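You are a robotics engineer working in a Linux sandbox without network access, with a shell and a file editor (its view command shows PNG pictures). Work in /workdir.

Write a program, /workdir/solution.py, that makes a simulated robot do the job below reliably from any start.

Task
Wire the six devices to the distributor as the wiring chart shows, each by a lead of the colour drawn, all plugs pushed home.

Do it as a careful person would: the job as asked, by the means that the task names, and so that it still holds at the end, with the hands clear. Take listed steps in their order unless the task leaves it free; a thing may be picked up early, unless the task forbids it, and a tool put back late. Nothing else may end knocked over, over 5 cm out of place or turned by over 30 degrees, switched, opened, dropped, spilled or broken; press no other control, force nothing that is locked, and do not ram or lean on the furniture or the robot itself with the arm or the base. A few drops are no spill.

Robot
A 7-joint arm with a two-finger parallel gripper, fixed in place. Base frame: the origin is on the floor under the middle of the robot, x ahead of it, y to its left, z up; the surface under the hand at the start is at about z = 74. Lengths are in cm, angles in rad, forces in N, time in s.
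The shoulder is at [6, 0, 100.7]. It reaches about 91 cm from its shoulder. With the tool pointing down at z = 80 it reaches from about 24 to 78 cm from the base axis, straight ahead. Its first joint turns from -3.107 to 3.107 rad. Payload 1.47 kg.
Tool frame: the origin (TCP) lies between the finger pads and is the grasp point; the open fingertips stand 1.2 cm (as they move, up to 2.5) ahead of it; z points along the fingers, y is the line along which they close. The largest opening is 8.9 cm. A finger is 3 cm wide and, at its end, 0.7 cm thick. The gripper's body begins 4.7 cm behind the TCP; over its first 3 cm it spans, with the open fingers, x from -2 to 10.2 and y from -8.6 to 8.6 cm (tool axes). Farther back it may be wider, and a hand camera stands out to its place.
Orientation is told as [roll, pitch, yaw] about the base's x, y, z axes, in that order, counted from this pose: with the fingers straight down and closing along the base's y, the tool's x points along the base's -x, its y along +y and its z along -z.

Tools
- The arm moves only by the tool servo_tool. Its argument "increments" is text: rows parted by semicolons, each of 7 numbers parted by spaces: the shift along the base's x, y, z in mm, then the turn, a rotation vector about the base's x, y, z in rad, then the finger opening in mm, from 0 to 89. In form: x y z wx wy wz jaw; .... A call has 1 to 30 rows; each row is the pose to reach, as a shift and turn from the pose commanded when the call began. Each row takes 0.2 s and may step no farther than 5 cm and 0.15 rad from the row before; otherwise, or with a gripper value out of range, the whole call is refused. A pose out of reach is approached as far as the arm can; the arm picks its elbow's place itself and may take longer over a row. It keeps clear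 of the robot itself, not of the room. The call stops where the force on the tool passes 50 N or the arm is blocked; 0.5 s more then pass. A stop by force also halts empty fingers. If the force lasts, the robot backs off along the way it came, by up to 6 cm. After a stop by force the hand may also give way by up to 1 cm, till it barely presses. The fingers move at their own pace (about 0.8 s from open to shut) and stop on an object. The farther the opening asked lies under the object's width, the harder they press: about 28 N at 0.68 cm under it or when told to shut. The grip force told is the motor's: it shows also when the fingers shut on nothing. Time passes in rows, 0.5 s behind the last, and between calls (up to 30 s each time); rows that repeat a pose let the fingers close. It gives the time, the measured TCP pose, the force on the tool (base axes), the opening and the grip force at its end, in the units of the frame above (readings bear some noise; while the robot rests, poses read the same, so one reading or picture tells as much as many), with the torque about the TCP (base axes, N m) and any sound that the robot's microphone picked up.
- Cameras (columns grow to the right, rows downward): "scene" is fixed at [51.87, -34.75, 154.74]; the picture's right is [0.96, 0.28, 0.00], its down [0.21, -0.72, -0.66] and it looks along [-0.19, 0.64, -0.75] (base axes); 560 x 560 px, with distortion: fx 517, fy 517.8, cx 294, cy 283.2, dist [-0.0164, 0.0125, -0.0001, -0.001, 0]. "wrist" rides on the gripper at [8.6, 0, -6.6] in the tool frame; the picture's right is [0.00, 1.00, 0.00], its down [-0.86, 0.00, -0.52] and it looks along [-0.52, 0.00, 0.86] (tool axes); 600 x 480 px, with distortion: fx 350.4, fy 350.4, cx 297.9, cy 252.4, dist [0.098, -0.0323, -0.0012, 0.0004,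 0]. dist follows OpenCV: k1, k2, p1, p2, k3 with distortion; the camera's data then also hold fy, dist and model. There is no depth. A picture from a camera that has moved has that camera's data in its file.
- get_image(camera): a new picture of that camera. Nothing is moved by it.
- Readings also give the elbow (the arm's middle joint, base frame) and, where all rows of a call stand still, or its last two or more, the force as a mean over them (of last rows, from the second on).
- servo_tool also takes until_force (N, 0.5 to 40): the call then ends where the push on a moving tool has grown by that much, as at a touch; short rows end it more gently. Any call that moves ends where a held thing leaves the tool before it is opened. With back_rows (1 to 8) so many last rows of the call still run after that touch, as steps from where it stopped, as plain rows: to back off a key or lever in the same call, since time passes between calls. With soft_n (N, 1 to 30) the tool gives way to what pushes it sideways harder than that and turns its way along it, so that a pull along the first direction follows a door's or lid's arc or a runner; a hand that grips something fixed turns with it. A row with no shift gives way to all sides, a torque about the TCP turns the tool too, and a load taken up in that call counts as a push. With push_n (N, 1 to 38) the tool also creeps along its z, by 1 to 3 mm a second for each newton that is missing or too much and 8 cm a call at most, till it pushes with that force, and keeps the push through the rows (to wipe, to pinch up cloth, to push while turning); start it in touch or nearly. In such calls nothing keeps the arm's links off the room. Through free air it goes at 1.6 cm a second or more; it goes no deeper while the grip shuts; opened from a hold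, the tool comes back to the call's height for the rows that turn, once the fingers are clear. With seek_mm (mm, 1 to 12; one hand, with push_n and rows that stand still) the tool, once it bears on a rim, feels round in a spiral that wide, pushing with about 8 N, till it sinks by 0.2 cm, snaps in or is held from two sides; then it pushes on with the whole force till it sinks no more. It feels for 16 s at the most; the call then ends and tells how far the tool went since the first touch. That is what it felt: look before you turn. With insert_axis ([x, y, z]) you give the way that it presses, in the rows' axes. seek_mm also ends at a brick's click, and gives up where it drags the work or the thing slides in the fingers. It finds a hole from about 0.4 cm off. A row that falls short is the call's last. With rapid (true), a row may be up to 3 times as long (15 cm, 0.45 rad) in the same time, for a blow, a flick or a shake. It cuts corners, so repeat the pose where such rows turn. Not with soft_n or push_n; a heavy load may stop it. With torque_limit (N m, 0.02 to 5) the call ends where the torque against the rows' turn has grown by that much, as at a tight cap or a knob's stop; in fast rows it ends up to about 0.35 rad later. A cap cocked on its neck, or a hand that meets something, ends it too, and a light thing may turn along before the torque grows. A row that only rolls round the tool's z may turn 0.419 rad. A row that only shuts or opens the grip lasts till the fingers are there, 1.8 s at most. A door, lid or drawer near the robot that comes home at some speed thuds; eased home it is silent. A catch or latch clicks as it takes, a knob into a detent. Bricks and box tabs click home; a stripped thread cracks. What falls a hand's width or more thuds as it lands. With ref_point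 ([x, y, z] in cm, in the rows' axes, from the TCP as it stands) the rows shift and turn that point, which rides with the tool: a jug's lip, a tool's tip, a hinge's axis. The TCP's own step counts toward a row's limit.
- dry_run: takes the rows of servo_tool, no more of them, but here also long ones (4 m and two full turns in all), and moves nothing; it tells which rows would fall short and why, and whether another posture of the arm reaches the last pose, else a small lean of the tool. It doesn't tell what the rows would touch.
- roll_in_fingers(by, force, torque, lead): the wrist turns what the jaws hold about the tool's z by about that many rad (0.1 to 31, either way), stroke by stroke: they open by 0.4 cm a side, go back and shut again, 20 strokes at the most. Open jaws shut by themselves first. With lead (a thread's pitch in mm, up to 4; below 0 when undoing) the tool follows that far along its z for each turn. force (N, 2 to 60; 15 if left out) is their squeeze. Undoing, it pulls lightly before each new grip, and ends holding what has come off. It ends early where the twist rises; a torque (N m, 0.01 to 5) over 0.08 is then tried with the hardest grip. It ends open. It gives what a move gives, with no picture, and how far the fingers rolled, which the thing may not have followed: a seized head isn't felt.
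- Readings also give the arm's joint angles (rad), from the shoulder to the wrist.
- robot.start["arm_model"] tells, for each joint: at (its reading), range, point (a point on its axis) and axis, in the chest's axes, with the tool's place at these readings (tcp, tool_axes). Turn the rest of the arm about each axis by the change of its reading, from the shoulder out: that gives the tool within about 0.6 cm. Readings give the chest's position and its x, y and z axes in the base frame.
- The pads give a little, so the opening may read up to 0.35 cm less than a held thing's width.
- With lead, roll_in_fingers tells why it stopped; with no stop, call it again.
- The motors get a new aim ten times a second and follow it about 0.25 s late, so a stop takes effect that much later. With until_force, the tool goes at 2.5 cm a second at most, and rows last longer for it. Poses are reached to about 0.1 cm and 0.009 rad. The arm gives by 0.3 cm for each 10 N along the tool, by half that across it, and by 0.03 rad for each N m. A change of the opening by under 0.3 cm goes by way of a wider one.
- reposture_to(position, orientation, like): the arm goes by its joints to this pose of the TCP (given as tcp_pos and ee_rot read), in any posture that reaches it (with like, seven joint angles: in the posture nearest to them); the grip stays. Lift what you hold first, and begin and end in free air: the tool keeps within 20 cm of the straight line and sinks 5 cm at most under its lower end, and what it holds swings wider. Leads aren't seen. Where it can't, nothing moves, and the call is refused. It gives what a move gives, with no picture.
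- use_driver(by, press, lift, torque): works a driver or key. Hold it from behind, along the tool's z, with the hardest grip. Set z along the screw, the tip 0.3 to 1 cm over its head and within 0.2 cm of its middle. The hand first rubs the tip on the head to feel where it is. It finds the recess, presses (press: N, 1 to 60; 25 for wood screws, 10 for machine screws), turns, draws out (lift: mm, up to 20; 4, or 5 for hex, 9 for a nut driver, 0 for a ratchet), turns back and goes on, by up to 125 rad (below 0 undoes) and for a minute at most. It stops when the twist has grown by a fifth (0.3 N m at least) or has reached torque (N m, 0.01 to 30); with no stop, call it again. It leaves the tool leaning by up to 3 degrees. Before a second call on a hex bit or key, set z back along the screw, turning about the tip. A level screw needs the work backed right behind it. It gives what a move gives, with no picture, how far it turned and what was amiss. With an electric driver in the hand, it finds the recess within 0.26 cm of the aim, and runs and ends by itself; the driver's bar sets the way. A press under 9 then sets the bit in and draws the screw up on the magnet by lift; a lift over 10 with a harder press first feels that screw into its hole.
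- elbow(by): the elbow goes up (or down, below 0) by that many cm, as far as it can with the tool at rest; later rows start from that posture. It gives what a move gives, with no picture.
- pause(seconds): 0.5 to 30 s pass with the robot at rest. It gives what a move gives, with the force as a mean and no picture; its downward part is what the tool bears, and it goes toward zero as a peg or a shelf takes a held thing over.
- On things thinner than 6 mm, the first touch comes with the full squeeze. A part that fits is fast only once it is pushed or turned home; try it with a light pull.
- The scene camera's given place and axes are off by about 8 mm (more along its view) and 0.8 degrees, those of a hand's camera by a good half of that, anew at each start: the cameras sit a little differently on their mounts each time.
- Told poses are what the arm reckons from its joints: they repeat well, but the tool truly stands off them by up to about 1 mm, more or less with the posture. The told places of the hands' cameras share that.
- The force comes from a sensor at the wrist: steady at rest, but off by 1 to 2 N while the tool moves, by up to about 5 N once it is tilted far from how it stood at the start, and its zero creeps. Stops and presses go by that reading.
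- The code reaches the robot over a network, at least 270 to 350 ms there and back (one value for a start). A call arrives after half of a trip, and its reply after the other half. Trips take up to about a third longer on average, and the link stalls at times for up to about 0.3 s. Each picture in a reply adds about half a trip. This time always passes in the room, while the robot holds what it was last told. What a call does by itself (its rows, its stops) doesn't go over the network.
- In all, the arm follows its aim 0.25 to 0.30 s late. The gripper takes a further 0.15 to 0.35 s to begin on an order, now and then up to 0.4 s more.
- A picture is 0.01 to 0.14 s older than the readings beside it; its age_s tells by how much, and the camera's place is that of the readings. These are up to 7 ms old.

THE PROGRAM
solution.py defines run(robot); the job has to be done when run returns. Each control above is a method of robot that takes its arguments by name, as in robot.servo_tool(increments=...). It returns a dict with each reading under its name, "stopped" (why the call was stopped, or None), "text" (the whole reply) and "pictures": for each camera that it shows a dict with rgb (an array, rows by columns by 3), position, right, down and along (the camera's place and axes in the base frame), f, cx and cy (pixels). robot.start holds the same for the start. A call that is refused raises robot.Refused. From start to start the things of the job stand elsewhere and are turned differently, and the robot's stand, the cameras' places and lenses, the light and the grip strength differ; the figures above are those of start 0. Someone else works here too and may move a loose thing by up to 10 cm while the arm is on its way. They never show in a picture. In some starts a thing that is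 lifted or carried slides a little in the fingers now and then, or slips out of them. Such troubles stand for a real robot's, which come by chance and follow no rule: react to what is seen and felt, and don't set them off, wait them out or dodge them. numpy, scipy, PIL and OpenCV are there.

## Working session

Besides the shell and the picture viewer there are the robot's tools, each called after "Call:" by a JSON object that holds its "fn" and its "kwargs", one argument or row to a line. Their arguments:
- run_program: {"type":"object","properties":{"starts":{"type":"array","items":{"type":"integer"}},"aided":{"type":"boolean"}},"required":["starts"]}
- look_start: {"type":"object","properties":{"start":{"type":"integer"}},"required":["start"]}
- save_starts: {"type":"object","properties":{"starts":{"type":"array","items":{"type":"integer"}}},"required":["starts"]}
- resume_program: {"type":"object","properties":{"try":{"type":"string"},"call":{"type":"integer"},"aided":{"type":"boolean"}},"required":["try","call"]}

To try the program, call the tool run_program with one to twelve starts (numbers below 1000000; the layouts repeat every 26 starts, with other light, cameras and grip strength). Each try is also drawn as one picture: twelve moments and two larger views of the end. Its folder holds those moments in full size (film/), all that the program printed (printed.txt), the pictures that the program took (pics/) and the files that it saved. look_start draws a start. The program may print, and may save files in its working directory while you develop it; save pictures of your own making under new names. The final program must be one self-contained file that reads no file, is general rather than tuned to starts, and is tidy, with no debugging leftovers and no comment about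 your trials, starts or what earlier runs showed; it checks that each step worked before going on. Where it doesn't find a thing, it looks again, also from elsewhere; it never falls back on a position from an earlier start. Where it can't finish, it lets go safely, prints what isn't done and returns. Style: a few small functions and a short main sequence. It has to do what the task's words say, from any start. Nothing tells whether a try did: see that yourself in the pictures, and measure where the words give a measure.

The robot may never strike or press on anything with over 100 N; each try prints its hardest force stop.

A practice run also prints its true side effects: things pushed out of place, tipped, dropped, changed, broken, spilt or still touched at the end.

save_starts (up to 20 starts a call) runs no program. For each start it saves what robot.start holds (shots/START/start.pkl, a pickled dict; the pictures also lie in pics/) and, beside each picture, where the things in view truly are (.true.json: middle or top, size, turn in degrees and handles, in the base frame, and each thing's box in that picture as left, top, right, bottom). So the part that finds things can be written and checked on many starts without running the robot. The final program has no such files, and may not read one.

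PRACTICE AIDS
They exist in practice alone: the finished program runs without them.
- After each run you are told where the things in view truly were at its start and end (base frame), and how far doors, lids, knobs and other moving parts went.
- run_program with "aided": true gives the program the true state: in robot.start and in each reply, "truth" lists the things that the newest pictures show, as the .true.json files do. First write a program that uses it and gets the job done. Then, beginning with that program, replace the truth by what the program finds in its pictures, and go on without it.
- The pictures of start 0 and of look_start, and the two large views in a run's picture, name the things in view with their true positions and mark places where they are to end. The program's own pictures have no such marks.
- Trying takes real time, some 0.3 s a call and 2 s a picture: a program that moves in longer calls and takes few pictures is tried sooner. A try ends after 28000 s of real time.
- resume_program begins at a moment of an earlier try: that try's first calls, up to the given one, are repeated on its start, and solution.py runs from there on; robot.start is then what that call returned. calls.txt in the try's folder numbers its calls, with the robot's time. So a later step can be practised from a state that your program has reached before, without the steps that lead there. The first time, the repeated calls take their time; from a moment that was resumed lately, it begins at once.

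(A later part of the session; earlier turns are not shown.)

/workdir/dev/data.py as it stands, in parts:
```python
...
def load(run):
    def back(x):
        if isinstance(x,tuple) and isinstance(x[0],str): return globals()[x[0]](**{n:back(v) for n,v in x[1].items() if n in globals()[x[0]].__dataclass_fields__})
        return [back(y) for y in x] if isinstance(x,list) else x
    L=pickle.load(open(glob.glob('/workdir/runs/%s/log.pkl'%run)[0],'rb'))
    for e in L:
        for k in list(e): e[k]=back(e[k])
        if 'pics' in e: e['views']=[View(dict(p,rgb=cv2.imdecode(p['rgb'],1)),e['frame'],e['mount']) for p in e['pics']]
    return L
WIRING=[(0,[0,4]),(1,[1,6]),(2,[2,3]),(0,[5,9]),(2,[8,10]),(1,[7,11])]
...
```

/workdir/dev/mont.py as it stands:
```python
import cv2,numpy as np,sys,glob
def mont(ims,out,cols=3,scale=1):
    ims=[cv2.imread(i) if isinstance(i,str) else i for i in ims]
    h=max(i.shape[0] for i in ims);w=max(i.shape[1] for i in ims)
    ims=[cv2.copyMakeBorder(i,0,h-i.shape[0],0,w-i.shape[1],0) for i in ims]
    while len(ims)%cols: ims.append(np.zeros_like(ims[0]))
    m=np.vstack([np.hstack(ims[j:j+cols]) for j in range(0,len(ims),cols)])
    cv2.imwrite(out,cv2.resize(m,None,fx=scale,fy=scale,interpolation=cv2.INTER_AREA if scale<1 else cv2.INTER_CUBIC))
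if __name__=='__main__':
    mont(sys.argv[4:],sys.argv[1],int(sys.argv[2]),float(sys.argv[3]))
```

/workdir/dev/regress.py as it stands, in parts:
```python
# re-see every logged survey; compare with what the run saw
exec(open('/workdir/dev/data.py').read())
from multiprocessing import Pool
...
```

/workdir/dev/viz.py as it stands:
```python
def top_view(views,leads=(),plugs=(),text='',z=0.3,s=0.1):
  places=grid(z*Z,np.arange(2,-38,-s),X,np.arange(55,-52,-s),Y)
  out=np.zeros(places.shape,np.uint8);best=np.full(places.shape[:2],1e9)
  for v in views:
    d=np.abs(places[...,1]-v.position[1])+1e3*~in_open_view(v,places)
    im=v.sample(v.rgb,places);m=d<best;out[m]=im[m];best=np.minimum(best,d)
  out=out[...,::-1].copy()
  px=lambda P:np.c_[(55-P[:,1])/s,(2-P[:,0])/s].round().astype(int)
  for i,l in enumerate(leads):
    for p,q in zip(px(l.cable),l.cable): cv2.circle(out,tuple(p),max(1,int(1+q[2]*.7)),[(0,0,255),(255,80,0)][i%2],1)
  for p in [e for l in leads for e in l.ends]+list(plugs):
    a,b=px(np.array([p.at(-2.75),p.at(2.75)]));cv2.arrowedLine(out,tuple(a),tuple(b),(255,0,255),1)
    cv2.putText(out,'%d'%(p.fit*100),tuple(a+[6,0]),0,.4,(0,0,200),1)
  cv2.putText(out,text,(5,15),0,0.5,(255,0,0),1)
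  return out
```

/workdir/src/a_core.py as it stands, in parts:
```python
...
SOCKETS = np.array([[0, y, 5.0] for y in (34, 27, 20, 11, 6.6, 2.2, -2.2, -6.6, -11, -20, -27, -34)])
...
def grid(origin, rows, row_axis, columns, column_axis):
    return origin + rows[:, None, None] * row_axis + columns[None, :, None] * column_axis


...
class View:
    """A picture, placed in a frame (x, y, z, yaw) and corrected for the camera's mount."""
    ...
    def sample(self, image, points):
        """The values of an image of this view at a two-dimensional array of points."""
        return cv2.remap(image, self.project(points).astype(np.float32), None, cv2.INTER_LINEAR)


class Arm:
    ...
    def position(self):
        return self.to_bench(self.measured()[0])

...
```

View /workdir/tmp/m.jpg

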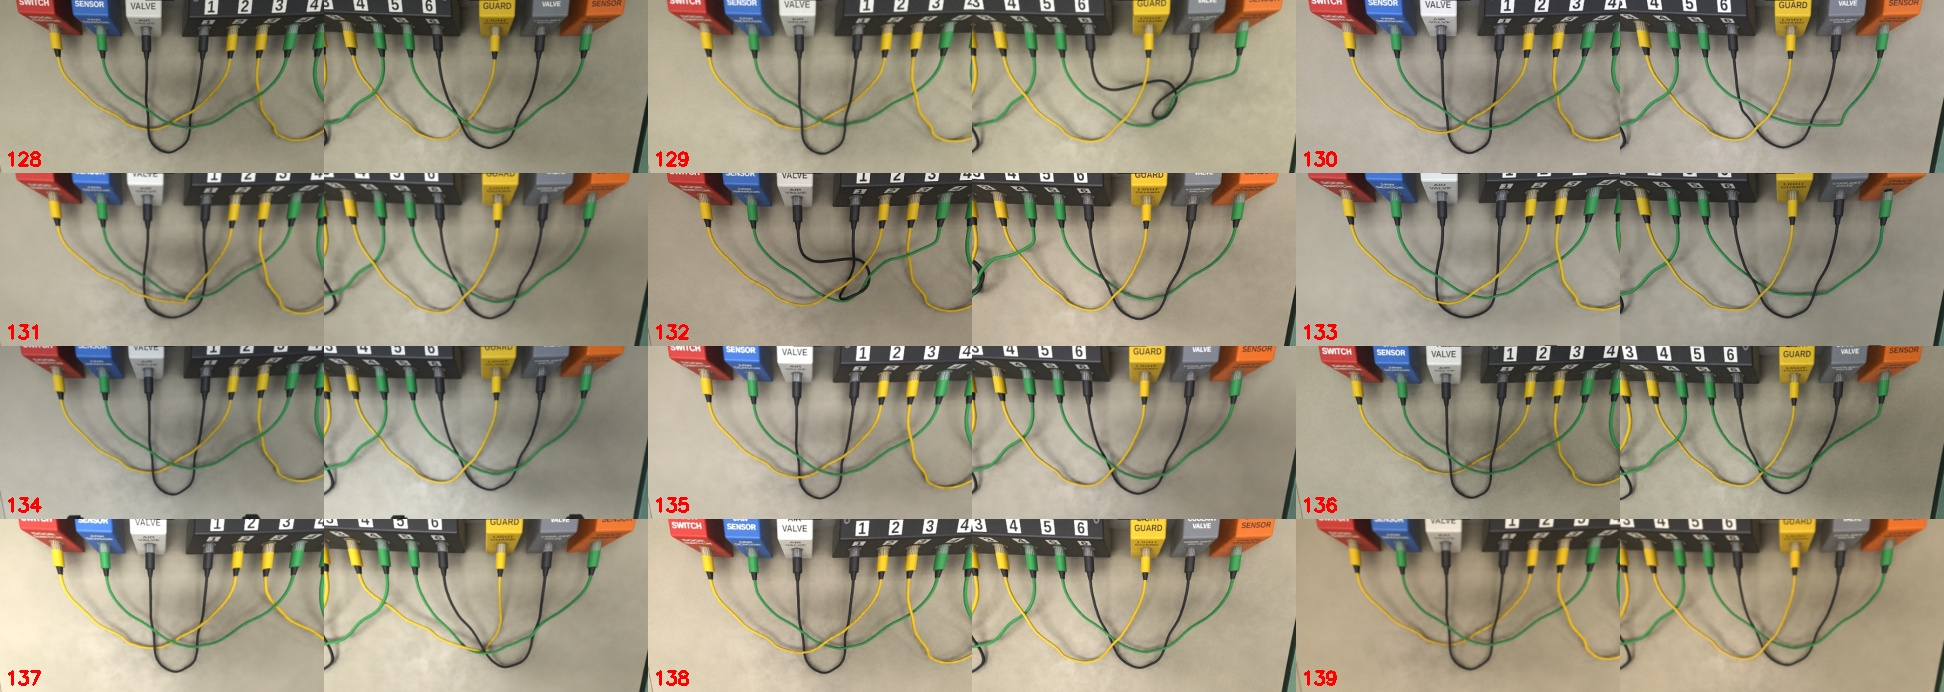

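```bash
cd /workdir && python3 - <<'E'
import cv2,glob,numpy as np,json
rows=[]
for s in (133,139):
    P=sorted(glob.glob('/workdir/runs/015_start%d/pics/*wrist.png'%s),key=lambda f:int(f.split('/')[-1].split('_')[0]))[-5:]
    P.sort(key=lambda p:json.load(open(p[:-4]+'.json'))['position'][1])
    rows.append(np.hstack([cv2.resize(cv2.imread(P[0])[0:140,80:380],None,fx=3,fy=3,interpolation=cv2.INTER_CUBIC),cv2.resize(cv2.imread(P[1])[0:140,260:560],None,fx=3,fy=3,interpolation=cv2.INTER_CUBIC)]))
cv2.imwrite('/workdir/tmp/m.jpg',np.vstack(rows))
E
```

```text
(no output)
```

View /workdir/tmp/m.jpg

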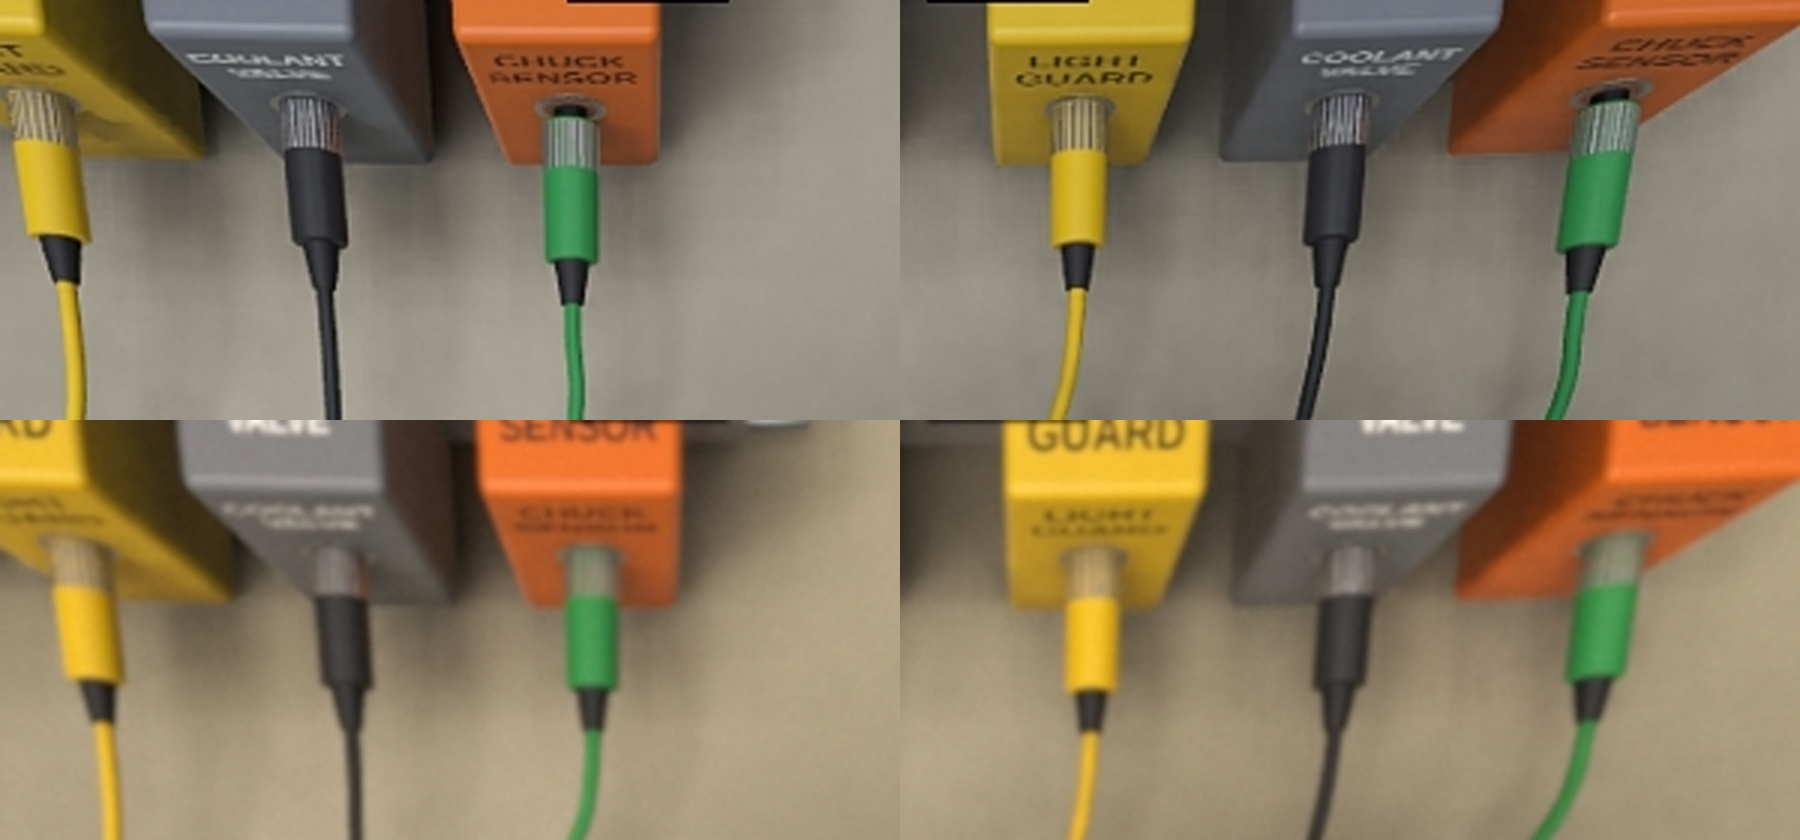

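```bash
cd /workdir; python3 - <<'E'
import cv2,glob,numpy as np,json
P=sorted(glob.glob('/workdir/runs/015_start133/pics/*wrist.png'),key=lambda f:int(f.split('/')[-1].split('_')[0]))
pos=np.array([json.load(open(p[:-4]+'.json'))['position'] for p in P])
ref=pos[-5:][pos[-5:,1].argmin()]
ims=[]
for p,q in zip(P,pos):
    if np.linalg.norm(q-ref)<1:
        im=cv2.imread(p)[0:300,20:340].copy();cv2.putText(im,p.split('/')[-1][:4],(250,290),0,.6,(0,0,255),2);ims.append(cv2.resize(im,None,fx=.75,fy=.75,interpolation=cv2.INTER_AREA))
print(len(ims));ims+=[ims[0]*0]*(-len(ims)%8)
cv2.imwrite('/workdir/tmp/m.jpg',np.vstack([np.hstack(ims[i:i+8]) for i in range(0,len(ims),8)]))
E
python3 - <<'E'
import pickle,glob,numpy as np
np.set_printoptions(precision=2,suppress=True,linewidth=200)
for f in sorted(glob.glob('/workdir/runs/01[34]*/log.pkl')):
    e=[e for e in pickle.load(open(f,'rb')) if e['kind']=='survey'][-1]
    d={p[1]['socket']:p[1]['centre'][0]+1.65 for p in e['plugs'] if p[1]['socket'] is not None}
    print(f[14:26],np.array([d.get(i,9) for i in range(12)]))
E
```

```text
28
013_start104 [ 9.   -0.03  0.06  0.19 -0.01 -0.04 -0.02  9.    0.1  -0.04  0.06  9.  ]
013_start105 [-0.04 -0.04  0.12  0.12 -0.21 -0.04 -0.02 -0.02  0.14 -0.04  0.17  0.02]
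013_start106 [-0.22 -0.39  0.   -0.07 -0.32 -0.11 -0.09 -0.06  0.03 -0.11  0.04 -0.03]
013_start107 [-0.05 -0.02  0.11  0.12 -0.04 -0.08 -0.01 -0.03  0.18 -0.13  0.13  0.03]
013_start108 [-0.1   0.01  0.13  0.11 -0.02 -0.07 -0.04 -0.01  0.1  -0.03  0.09 -0.02]
013_start109 [-0.09 -0.06  0.    0.01 -0.07 -0.11 -0.05 -0.05  0.04 -0.05  0.04 -0.03]
013_start110 [-0.05 -0.02  0.08  0.04 -0.04 -0.08 -0.04 -0.05  0.07 -0.07  0.07 -0.03]
013_start111 [-0.03 -0.01  0.06  0.06 -0.04 -0.06 -0.03 -0.04  0.08 -0.08  0.04 -0.08]
013_start112 [-0.07 -0.05  0.06  0.07 -0.07 -0.07 -0.05 -0.33  0.07 -0.05  0.02 -0.06]
013_start113 [-0.02  0.   -0.09  0.08 -0.07 -0.07 -0.06 -0.05  0.03 -0.07  0.05 -0.06]
013_start114 [-0.08 -0.03  0.14  0.16 -0.18 -0.05 -0.03 -0.09  0.13 -0.07  0.12 -0.03]
013_start115 [-0.05 -0.02  0.11  0.14 -0.09 -0.05 -0.04 -0.04  0.15 -0.05  0.11 -0.04]
014_start116 [-0.07 -0.04  0.04  0.06 -0.07 -0.08 -0.04 -0.05  0.03 -0.08  0.01 -0.07]
014_start117 [-0.12 -0.1  -0.01  0.02 -0.1  -0.09 -0.06 -0.06  0.04 -0.08  0.04 -0.04]
014_start118 [-0.08 -0.06  0.09  0.11 -0.06 -0.07 -0.04 -0.03  0.12 -0.04  0.13 -0.03]
014_start119 [-0.05 -0.02  0.09  0.09 -0.05 -0.03 -0.02 -0.27  0.09 -0.06  0.07 -0.06]
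014_start120 [-0.04 -0.07  0.19  0.16 -0.05 -0.06 -0.13 -0.06  0.17 -0.06  0.2   0.01]
014_start121 [-0.07 -0.04  0.01  0.03 -0.07 -0.08 -0.05 -0.11  0.01 -0.06  0.03 -0.08]
014_start122 [-0.07 -0.04  0.07  0.08 -0.06 -0.06 -0.03 -0.03  0.1  -0.03  0.12  0.  ]
014_start123 [-0.08 -0.06  0.02  0.03 -0.09 -0.08 -0.05 -0.05  0.03 -0.06  0.04 -0.03]
014_start124 [-0.03 -0.01  0.09  0.07 -0.06 -0.23 -0.04 -0.06  0.06 -0.17  0.04 -0.04]
014_start125 [-0.02 -0.02  0.13  0.13 -0.07 -0.08 -0.05 -0.05  0.12 -0.1   0.13 -0.04]
014_start126 [-0.06 -0.09  0.09  0.12 -0.04 -0.11 -0.04 -0.01  0.11 -0.05  0.01 -0.01]
014_start127 [-0.03 -0.02  0.14  0.18 -0.04 -0.03 -0.01 -0.01  0.19 -0.02  0.17 -0.01]
```

View /workdir/tmp/m.jpg

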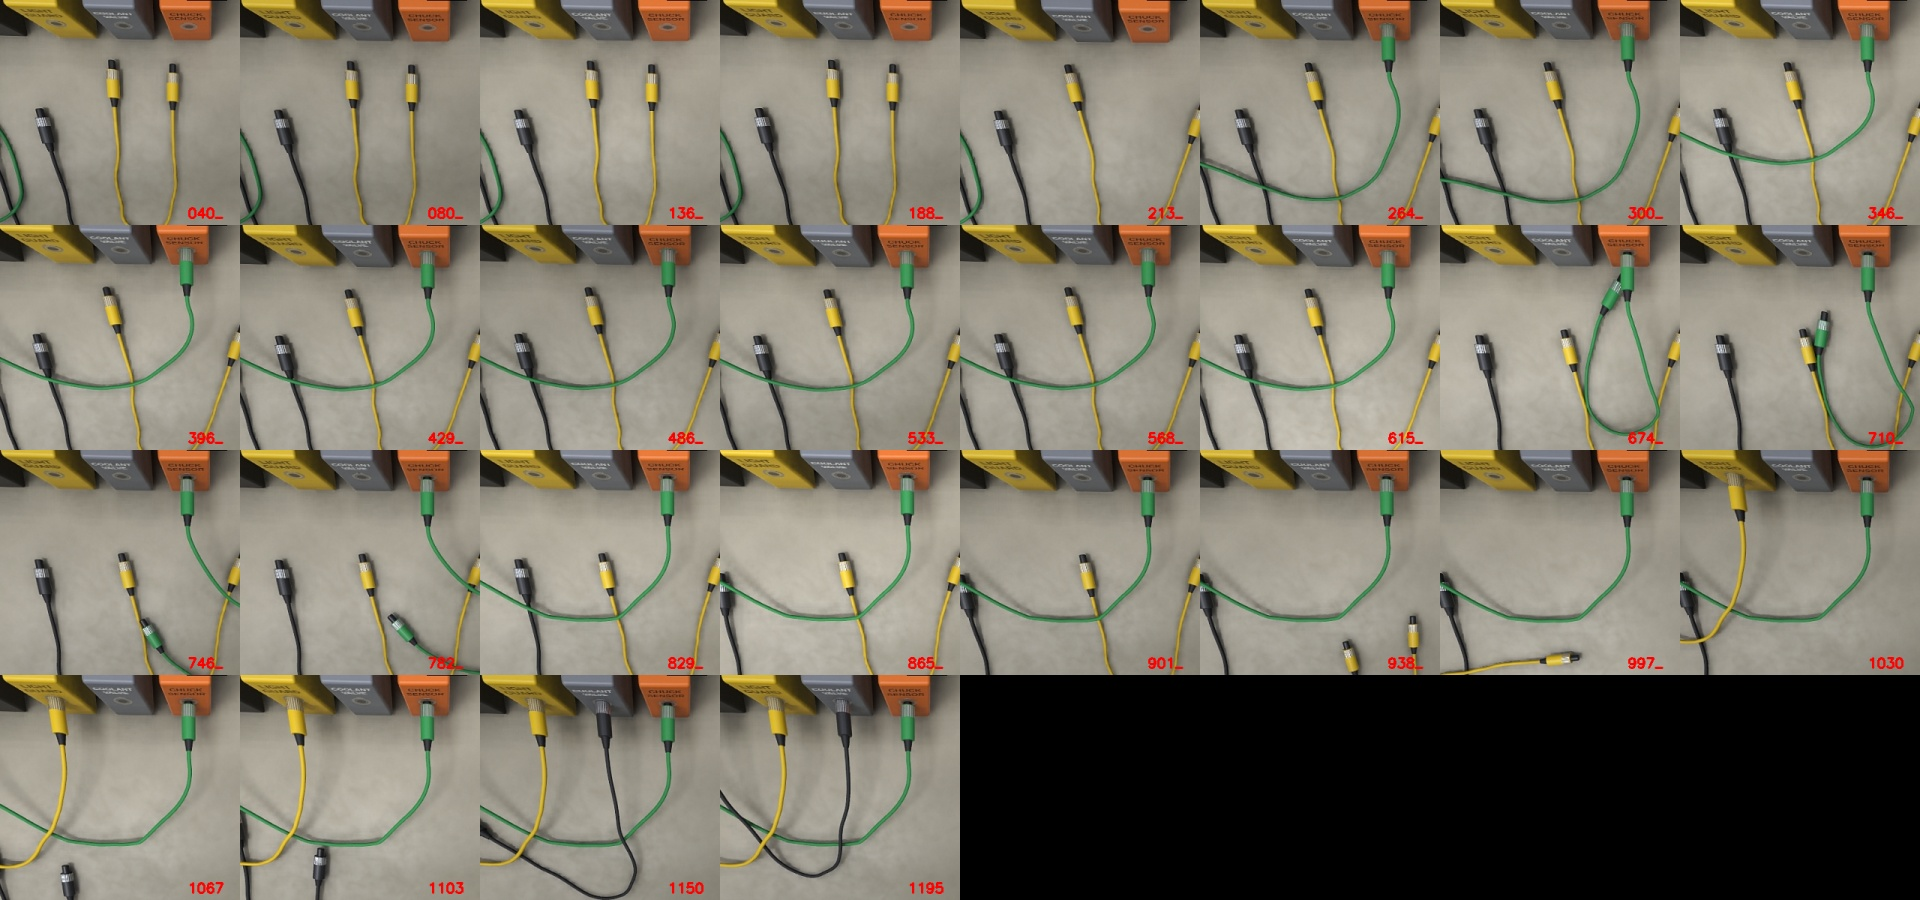

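```bash
cd /workdir && python3 - <<'E'
exec(open('/workdir/dev/data.py').read())
P=sorted(glob.glob('/workdir/runs/015_start133/pics/*wrist.png'),key=lambda f:int(f.split('/')[-1].split('_')[0]))
ims=[]
for p in P:
    n=int(p.split('/')[-1].split('_')[0])
    if 606<=n<=668:
        im=cv2.resize(cv2.imread(p),(320,256),interpolation=cv2.INTER_AREA);cv2.putText(im,str(n),(140,250),0,.6,(0,0,255),2);ims.append(im)
ims=(ims+[ims[0]*0]*12)[:12]
Z_=[]
for r,ss in (('013_start106',(0,1,4)),('013_start112',(7,6)),('014_start119',(7,6)),('013_start105',(4,)),('014_start124',(5,9)),('013_start114',(4,)),('013_start113',(2,))):
    L=pickle.load(open('/workdir/runs/%s/log.pkl'%r,'rb'));e=[e for e in L if e['kind']=='survey'][-1]
    V=[View(dict(p,rgb=cv2.imdecode(p['rgb'],1)),e['frame'],e['mount']) for p in e['pics']]
    for s in ss:
        v=min(V,key=lambda v:abs(v.position[1]-SOCKETS[s,1]))
        im=v.sample(v.rgb,grid(SOCKETS[s],np.arange(1.5,-6.5,-.025),X,np.arange(2,-2,-.025),Y))[...,::-1].copy()
        cv2.line(im,(0,60),(25,60),(0,0,255),1);cv2.putText(im,'%s:%d'%(r[-3:],s),(5,310),0,.6,(0,0,255),2);Z_.append(im)
cv2.imwrite('/workdir/tmp/m.jpg',np.vstack([np.hstack(ims[:6]),np.hstack(ims[6:]),np.hstack(Z_)]))
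E
```

```text
(no output)
```

View /workdir/tmp/m.jpg

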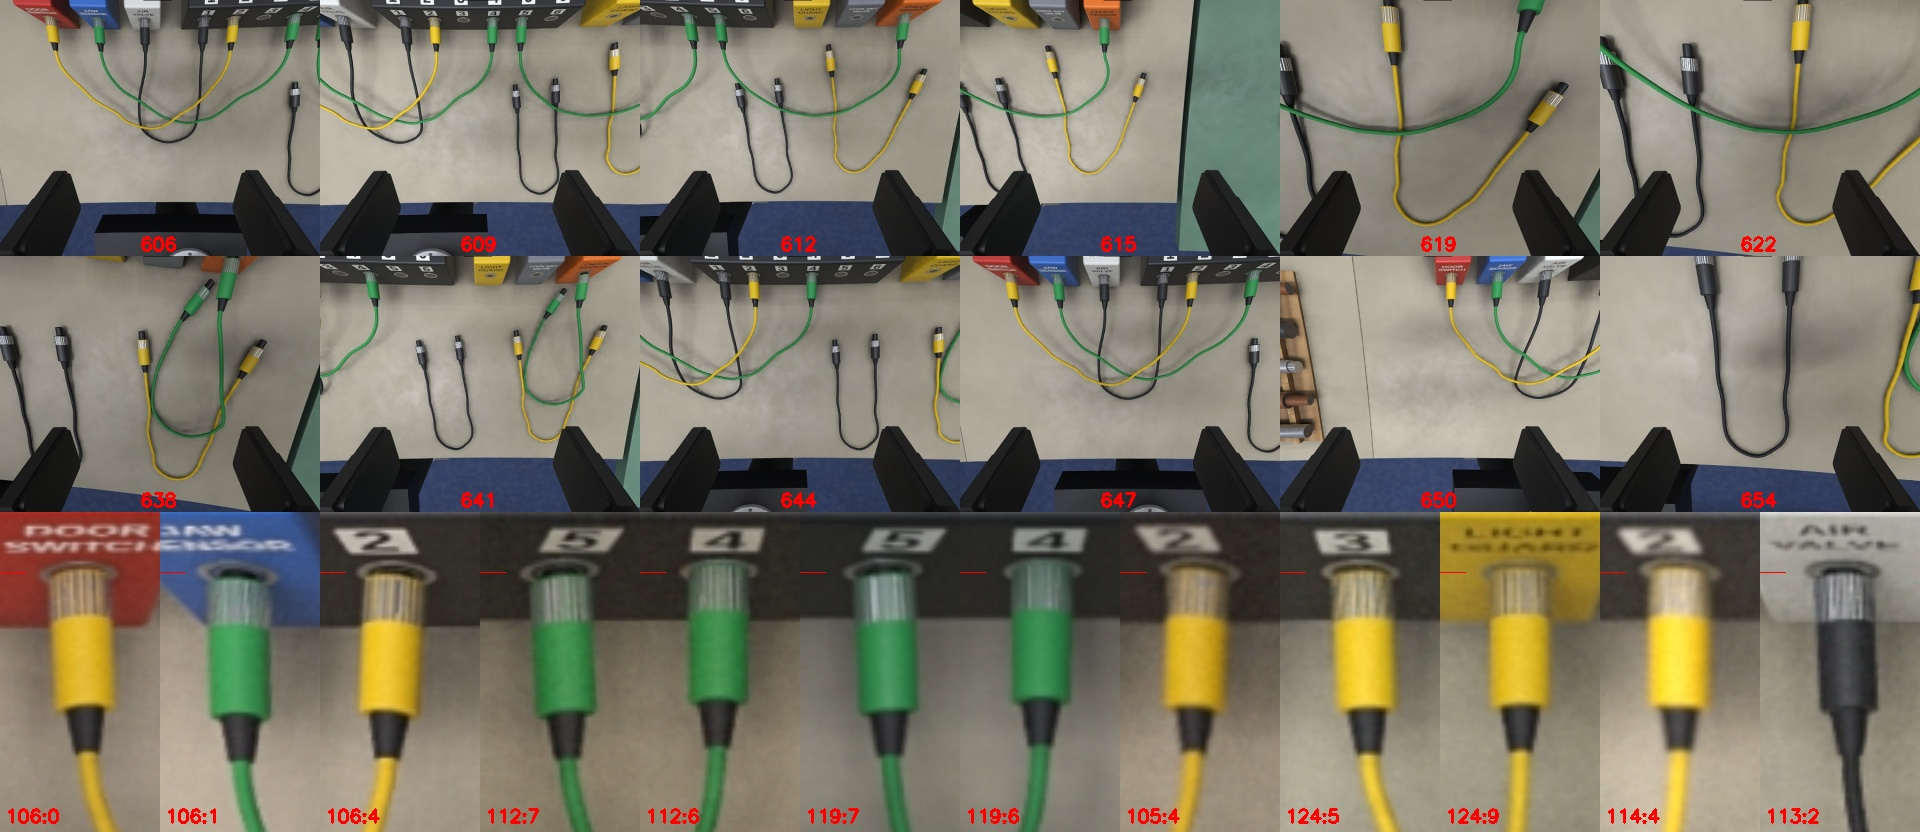

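```bash
cd /workdir; python3 - <<'E'
import pickle,glob,numpy as np
np.set_printoptions(precision=2,suppress=True,linewidth=200)
for f in sorted(glob.glob('/workdir/runs/01[34]*/log.pkl')):
    L=pickle.load(open(f,'rb'));last={};ev=[]
    fin=[e for e in L if e['kind']=='survey'][-1]
    D=lambda e:{p[1]['socket']:(p[1]['centre'][0]+1.65,p[1]['colour']) for p in e['plugs'] if p[1]['socket'] is not None}
    base={c:np.median([d for d,k in D(fin).values() if k==c]) for c in range(3)}
    for e in L:
        if e['kind']!='survey': ev.append(e);continue
        for s,(d,c) in D(e).items():
            if d-last.get(s,base[c])<-0.09:
                print(f[22:26],e['call'],'s',s,'NEW' if s not in last else 'old','%.2f'%(d-base[c]),'|',' '.join(x['kind']+' '+x['text'][:48] for x in ev if x['kind'] in (('push','SEEK','relaxed') if s not in last else ('tow','MISSED'))).replace('  ',' ') or [x['goal'][1]['socket'] for x in ev if x['kind']=='MOVE'])
            last[s]=d
        ev=[]
E
python3 - <<'E'
import glob
P=sorted(int(f.split('/')[-1].split('_')[0]) for f in glob.glob('/workdir/runs/015_start133/pics/*.png') if '000_' not in f)
C=[l.split() for l in open('/workdir/runs/015_start133/calls.txt')];G=[c for c in C if c[3]=='get_image']
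n=int(G[P.index(638)][0]);print(len(P),len(G),n);print([' '.join(c[:2]+[c[3][:5]]) for c in C[n-17:n]])
E
```

```text
t104 557 s 2 old -0.00 | [4]
t104 573 s 2 old -0.11 | []
t104 573 s 3 old 0.05 | []
t104 573 s 10 old -0.11 | []
t105 677 s 4 old -0.14 | tow gap 0.36 [-17.64 16.02  6.58] f[ 0.78 -0.64 0 tow gap 0.36 [-24.97  8.39  6.74] f[ 4.53 -0.99 0
t106 648 s 4 NEW -0.10 | push [ 0.11 -0.05 0.03] f[-15.98 -2.26 -0.3 ] free relaxed [ 0.04 -0.08 0.03] f[-0.07 -0.07 -2.3 ] ['snap'
t106 681 s 6 old -0.18 | tow gap 0.37 [-7.46 -0.97 7.33] f[ 1.84 -0.14 -2.9 tow gap 0.37 [-7.58 -1.03 7.29] f[ 3.61 -0.64 -2.4 
t106 945 s 1 old -0.30 | [3]
t106 1001 s 6 old -0.33 | tow gap 0.31 [-7.82 -0.41 7.25] f[ 4.17 -0.07 -1.2 tow gap 0.31 [-7.94 -0.52 7.3 ] f[ 6.22 -0.28 -2.3 
t107 880 s 9 old -0.06 | [8]
t108 881 s 0 old -0.07 | [6]
t112 921 s 7 old -0.32 | MISSED the plug was lost or held up on the way
t113 733 s 2 old -0.12 | tow gap 0.35 [-7.88 18.04 7.54] f[ 1.98 1.41 -4.5 tow gap 0.35 [-8.05 17.92 7.62] f[ 3.82 1.83 -4.3 
t114 722 s 4 NEW -0.12 | push [0.08 0.02 0.03] f[-16.4 -1.  -2.7] free[-0.1 relaxed [0.03 0.01 0.01] f[-0.6 0. -3.5] ['snap']
t119 461 s 7 old -0.17 | tow gap 0.40 [-10.71 -16.9  4.94] f[ 0.35 0.21 -0 tow gap 0.40 [-16.74 -16.81  5.11] f[3.25 1.84 0.1 
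t119 573 s 7 old -0.26 | [8]
t124 663 s 5 old -0.10 | MISSED the plug was lost or held up on the way
t126 613 s 10 old -0.12 | MISSED something lies in the fingers' way
221 221 581
['565 1197.0 servo', '566 1197.4 get_i', '567 1199.5 servo', '568 1200.8 servo', '569 1204.9 servo', '570 1206.1 servo', '571 1210.0 servo', '572 1211.2 servo', '573 1212.9 servo', '574 1214.8 servo', '575 1218.3 servo', '576 1220.8 servo', '577 1223.6 servo', '578 1225.7 servo', '579 1227.4 servo', '580 1229.3 servo', '581 1229.7 get_i']
```

```bash
cd /workdir && cat > tmp/t2.py <<'E'
exec(open('/workdir/dev/data.py').read())
import os
if not os.path.exists('tmp/finals.pkl'):
    pickle.dump([(f[14:26],[e for e in pickle.load(open(f,'rb')) if e['kind']=='survey'][-1]) for f in sorted(glob.glob('/workdir/runs/01[34]*/log.pkl'))][1:],open('tmp/finals.pkl','wb'))
F=pickle.load(open('tmp/finals.pkl','rb'))
col={s:c for c,ss in WIRING for s in ss}
xs=np.arange(-5,0.6,0.02);rows=[]
for name,e in F:
    V=[View(dict(p,rgb=cv2.imdecode(p['rgb'],1)),e['frame'],e['mount']) for p in e['pics']]
    out=[]
    for s in range(12):
        v=min(V,key=lambda v:abs(v.position[1]-SOCKETS[s,1]))
        d=v.position-SOCKETS[s];a=np.arctan2(d[1],d[2])+np.linspace(-.7,.7,11)
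        pts=SOCKETS[s]+xs[:,None,None]*X+0.72*np.c_[0*a,np.sin(a),np.cos(a)]
        prof=v.sample(v.shades,pts).mean(1)
        g=np.linalg.norm(np.roll(prof,5,0)-np.roll(prof,-5,0),axis=1)
        w=(xs>-1.9)&(xs<-.9);out.append(xs[w][g[w].argmax()])
        rows.append((col[s],prof,g))
    print(name,np.array(out)+1.3)
rows.sort(key=lambda r:r[0])
im=np.hstack([np.array([r[1] for r in rows])[...,::-1]**2*255,np.repeat(np.array([r[2] for r in rows])[...,None],3,2)*600])
cv2.imwrite('tmp/m.jpg',cv2.resize(im,None,fx=2,fy=1.5,interpolation=cv2.INTER_NEAREST))
E
python3 tmp/t2.py
```

```text
013_start105 [ 0.18  0.16  0.14  0.16 -0.    0.18  0.16  0.18  0.2   0.16  0.2   0.22]
013_start106 [-0.   -0.2   0.1   0.02 -0.14  0.14  0.1   0.14  0.12  0.12  0.14  0.14]
013_start107 [0.16 0.18 0.18 0.2  0.18 0.14 0.2  0.18 0.22 0.1  0.16 0.22]
013_start108 [0.08 0.24 0.22 0.18 0.18 0.14 0.16 0.2  0.16 0.18 0.14 0.16]
013_start109 [0.12 0.14 0.14 0.16 0.14 0.12 0.16 0.16 0.16 0.18 0.2  0.18]
013_start110 [0.16 0.2  0.18 0.14 0.16 0.16 0.18 0.18 0.16 0.14 0.18 0.18]
013_start111 [0.2  0.22 0.18 0.18 0.22 0.18 0.18 0.18 0.18 0.14 0.18 0.1 ]
013_start112 [ 0.18  0.14  0.14  0.14  0.18  0.18  0.18 -0.12  0.16  0.16  0.04  0.14]
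013_start113 [ 0.2   0.18 -0.06  0.18  0.16  0.16  0.16  0.18  0.08  0.1   0.16  0.14]
013_start114 [ 0.12  0.18  0.16  0.18 -0.    0.16  0.16  0.1   0.14  0.14  0.14  0.14]
013_start115 [0.16 0.16 0.14 0.18 0.1  0.12 0.16 0.14 0.16 0.16 0.14 0.14]
014_start116 [0.14 0.16 0.16 0.14 0.16 0.16 0.16 0.16 0.14 0.14 0.1  0.08]
014_start117 [0.08 0.12 0.12 0.14 0.14 0.14 0.16 0.14 0.16 0.16 0.18 0.18]
014_start118 [0.12 0.14 0.12 0.14 0.18 0.16 0.18 0.18 0.14 0.16 0.18 0.16]
014_start119 [ 0.18  0.2   0.16  0.16  0.18  0.2   0.2  -0.1   0.18  0.16  0.18  0.12]
014_start120 [0.12 0.14 0.18 0.18 0.12 0.12 0.04 0.12 0.16 0.1  0.18 0.2 ]
014_start121 [0.16 0.16 0.16 0.18 0.14 0.14 0.14 0.08 0.12 0.16 0.1  0.08]
014_start122 [0.14 0.16 0.14 0.18 0.16 0.16 0.18 0.2  0.18 0.2  0.2  0.2 ]
014_start123 [0.14 0.16 0.16 0.16 0.12 0.14 0.16 0.16 0.18 0.16 0.18 0.18]
014_start124 [ 0.2   0.2   0.18  0.18  0.16 -0.02  0.16  0.18  0.12  0.06  0.12  0.16]
014_start125 [0.18 0.14 0.14 0.14 0.14 0.14 0.16 0.16 0.12 0.08 0.14 0.16]
014_start126 [0.14 0.12 0.16 0.18 0.2  0.1  0.16 0.22 0.18 0.14 0.08 0.2 ]
014_start127 [0.18 0.18 0.16 0.2  0.18 0.2  0.18 0.2  0.18 0.18 0.16 0.16][ WARN:0@1.819] global loadsave.cpp:1063 imwrite_ Unsupported depth image for selected encoder is fallbacked to CV_8U.
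```

View /workdir/tmp/m.jpg

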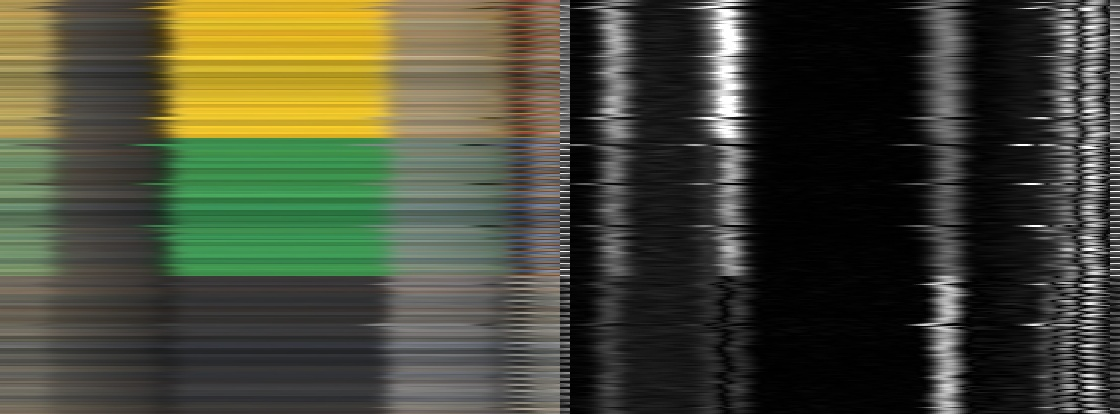

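```bash
cd /workdir && cat > solution.py <<'E'
import cv2,numpy as np
def run(robot):
    ims=[]
    def show(r,tag):
        print(tag,r['tcp_pos'],r['finger_gap'],r['contact_force'],r.get('stopped') and r['stopped'][:40],r.get('heard'))
        w=robot.get_image(camera='wrist')['pictures']['wrist']['rgb'];p=robot.get_image(camera='scene')['pictures']['scene']
        d=np.array(r['tcp_pos'])-p['position'];u=int(p['cx']+p['f']*(d@p['right'])/(d@p['along']));v=int(p['cy']+p['f']*(d@p['down'])/(d@p['along']))
        s=np.pad(p['rgb'],((200,200),(200,200),(0,0)))[v+120:v+280,u+100:u+300]
        ims.append(np.vstack([cv2.resize(w,(375,300),interpolation=cv2.INTER_AREA),cv2.resize(s,(375,300))])[...,::-1])
    show(robot.start,'start')
    show(robot.servo_tool(increments='0 0 0 0 0 0 12;0 0 0 0 0 0 12'),'open')
    for k in range(3):
        show(robot.servo_tool(increments=';'.join('0 0 %d 0 0 0 12'%z for z in (15,30,45)),until_force=5),'up')
    cv2.imwrite('/workdir/tmp/m.jpg',np.hstack(ims))
E
```

```text
(no output)
```

Call:
{"fn": "resume_program", "kwargs": {
  "try": "015_start133",
  "call": 575
}}

```text
start 133: the program ran to its end; ended at 1232 s after 14 calls; force stops 0; side effects: green lead is still touched; picture: runs/016_start133/film.png
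truly, at the start (base frame, cm): yellow lead middle [28.2, 2.3, 74.3]; yellow plug middle [37.4, 11.5, 74.7], turned -62.0 degrees; yellow plug middle [40.9, 4.8, 74.7], turned -62.0 degrees; green lead middle [35.9, 21.4, 74.3]; green plug middle [48.6, 23.9, 74.7], turned -96.0 degrees; green plug middle [47.8, 16.4, 74.7], turned -96.0 degrees; black lead middle [34.3, -23.2, 74.3]; black plug middle [46.2, -17.9, 74.7], turned -83.0 degrees; black plug middle [47.1, -25.5, 74.7], turned -83.0 degrees; yellow lead middle [40.4, -38.1, 74.3]; yellow plug middle [52.9, -34.9, 74.7], turned -92.0 degrees; yellow plug middle [52.6, -42.4, 74.7], turned -92.0 degrees; black lead middle [37.9, 2.8, 74.7]; black plug middle [50.5, 1.7, 74.7], turned -111.0 degrees; black plug middle [47.8, -5.4, 74.7], turned -111.0 degrees; green lead middle [41.5, -15.0, 74.4]
truly, at the end (base frame, cm): yellow lead middle [46.2, 9.1, 77.7]; yellow plug middle [56.4, 23.0, 79.0], turned -90.0 degrees; yellow plug middle [56.4, -4.4, 79.0], turned -90.0 degrees; green lead middle [46.7, 1.5, 77.9]; green plug middle [56.4, 16.0, 79.0], turned -90.0 degrees; green plug middle [56.5, -13.2, 79.0], turned -90.0 degrees; black lead middle [34.3, -23.3, 74.3]; black plug middle [46.2, -18.2, 74.8], turned -82.0 degrees; black plug middle [47.1, -25.5, 74.7], turned -83.0 degrees; yellow lead middle [36.0, -43.4, 74.3]; yellow plug middle [47.6, -36.3, 74.8], turned -79.0 degrees; yellow plug middle [48.4, -51.0, 74.8], turned -110.0 degrees; black lead middle [44.6, 5.0, 76.8]; black plug middle [56.4, 9.0, 79.0], turned -90.0 degrees; black plug middle [56.4, 0.0, 79.0], turned -90.0 degrees; green lead middle [46.6, -32.6, 81.9]
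start [41.82, -37.66, 79.19] 0.4 [3.4, -0.8, 0.2] stopped in row 14: the force on the tool None
open [41.76, -37.54, 79.08] 1.16 [3.0, 0.2, 0.4] None None
up [41.75, -37.56, 83.44] 1.16 [4.1, -0.4, -0.8] None None
up [42.18, -37.47, 85.77] 1.16 [4.8, -0.1, -2.0] stopped in row 3: the force on the tool  None
up [42.46, -37.37, 86.86] 1.16 [5.5, -0.5, -2.5] stopped in row 2: the force on the tool  None
```

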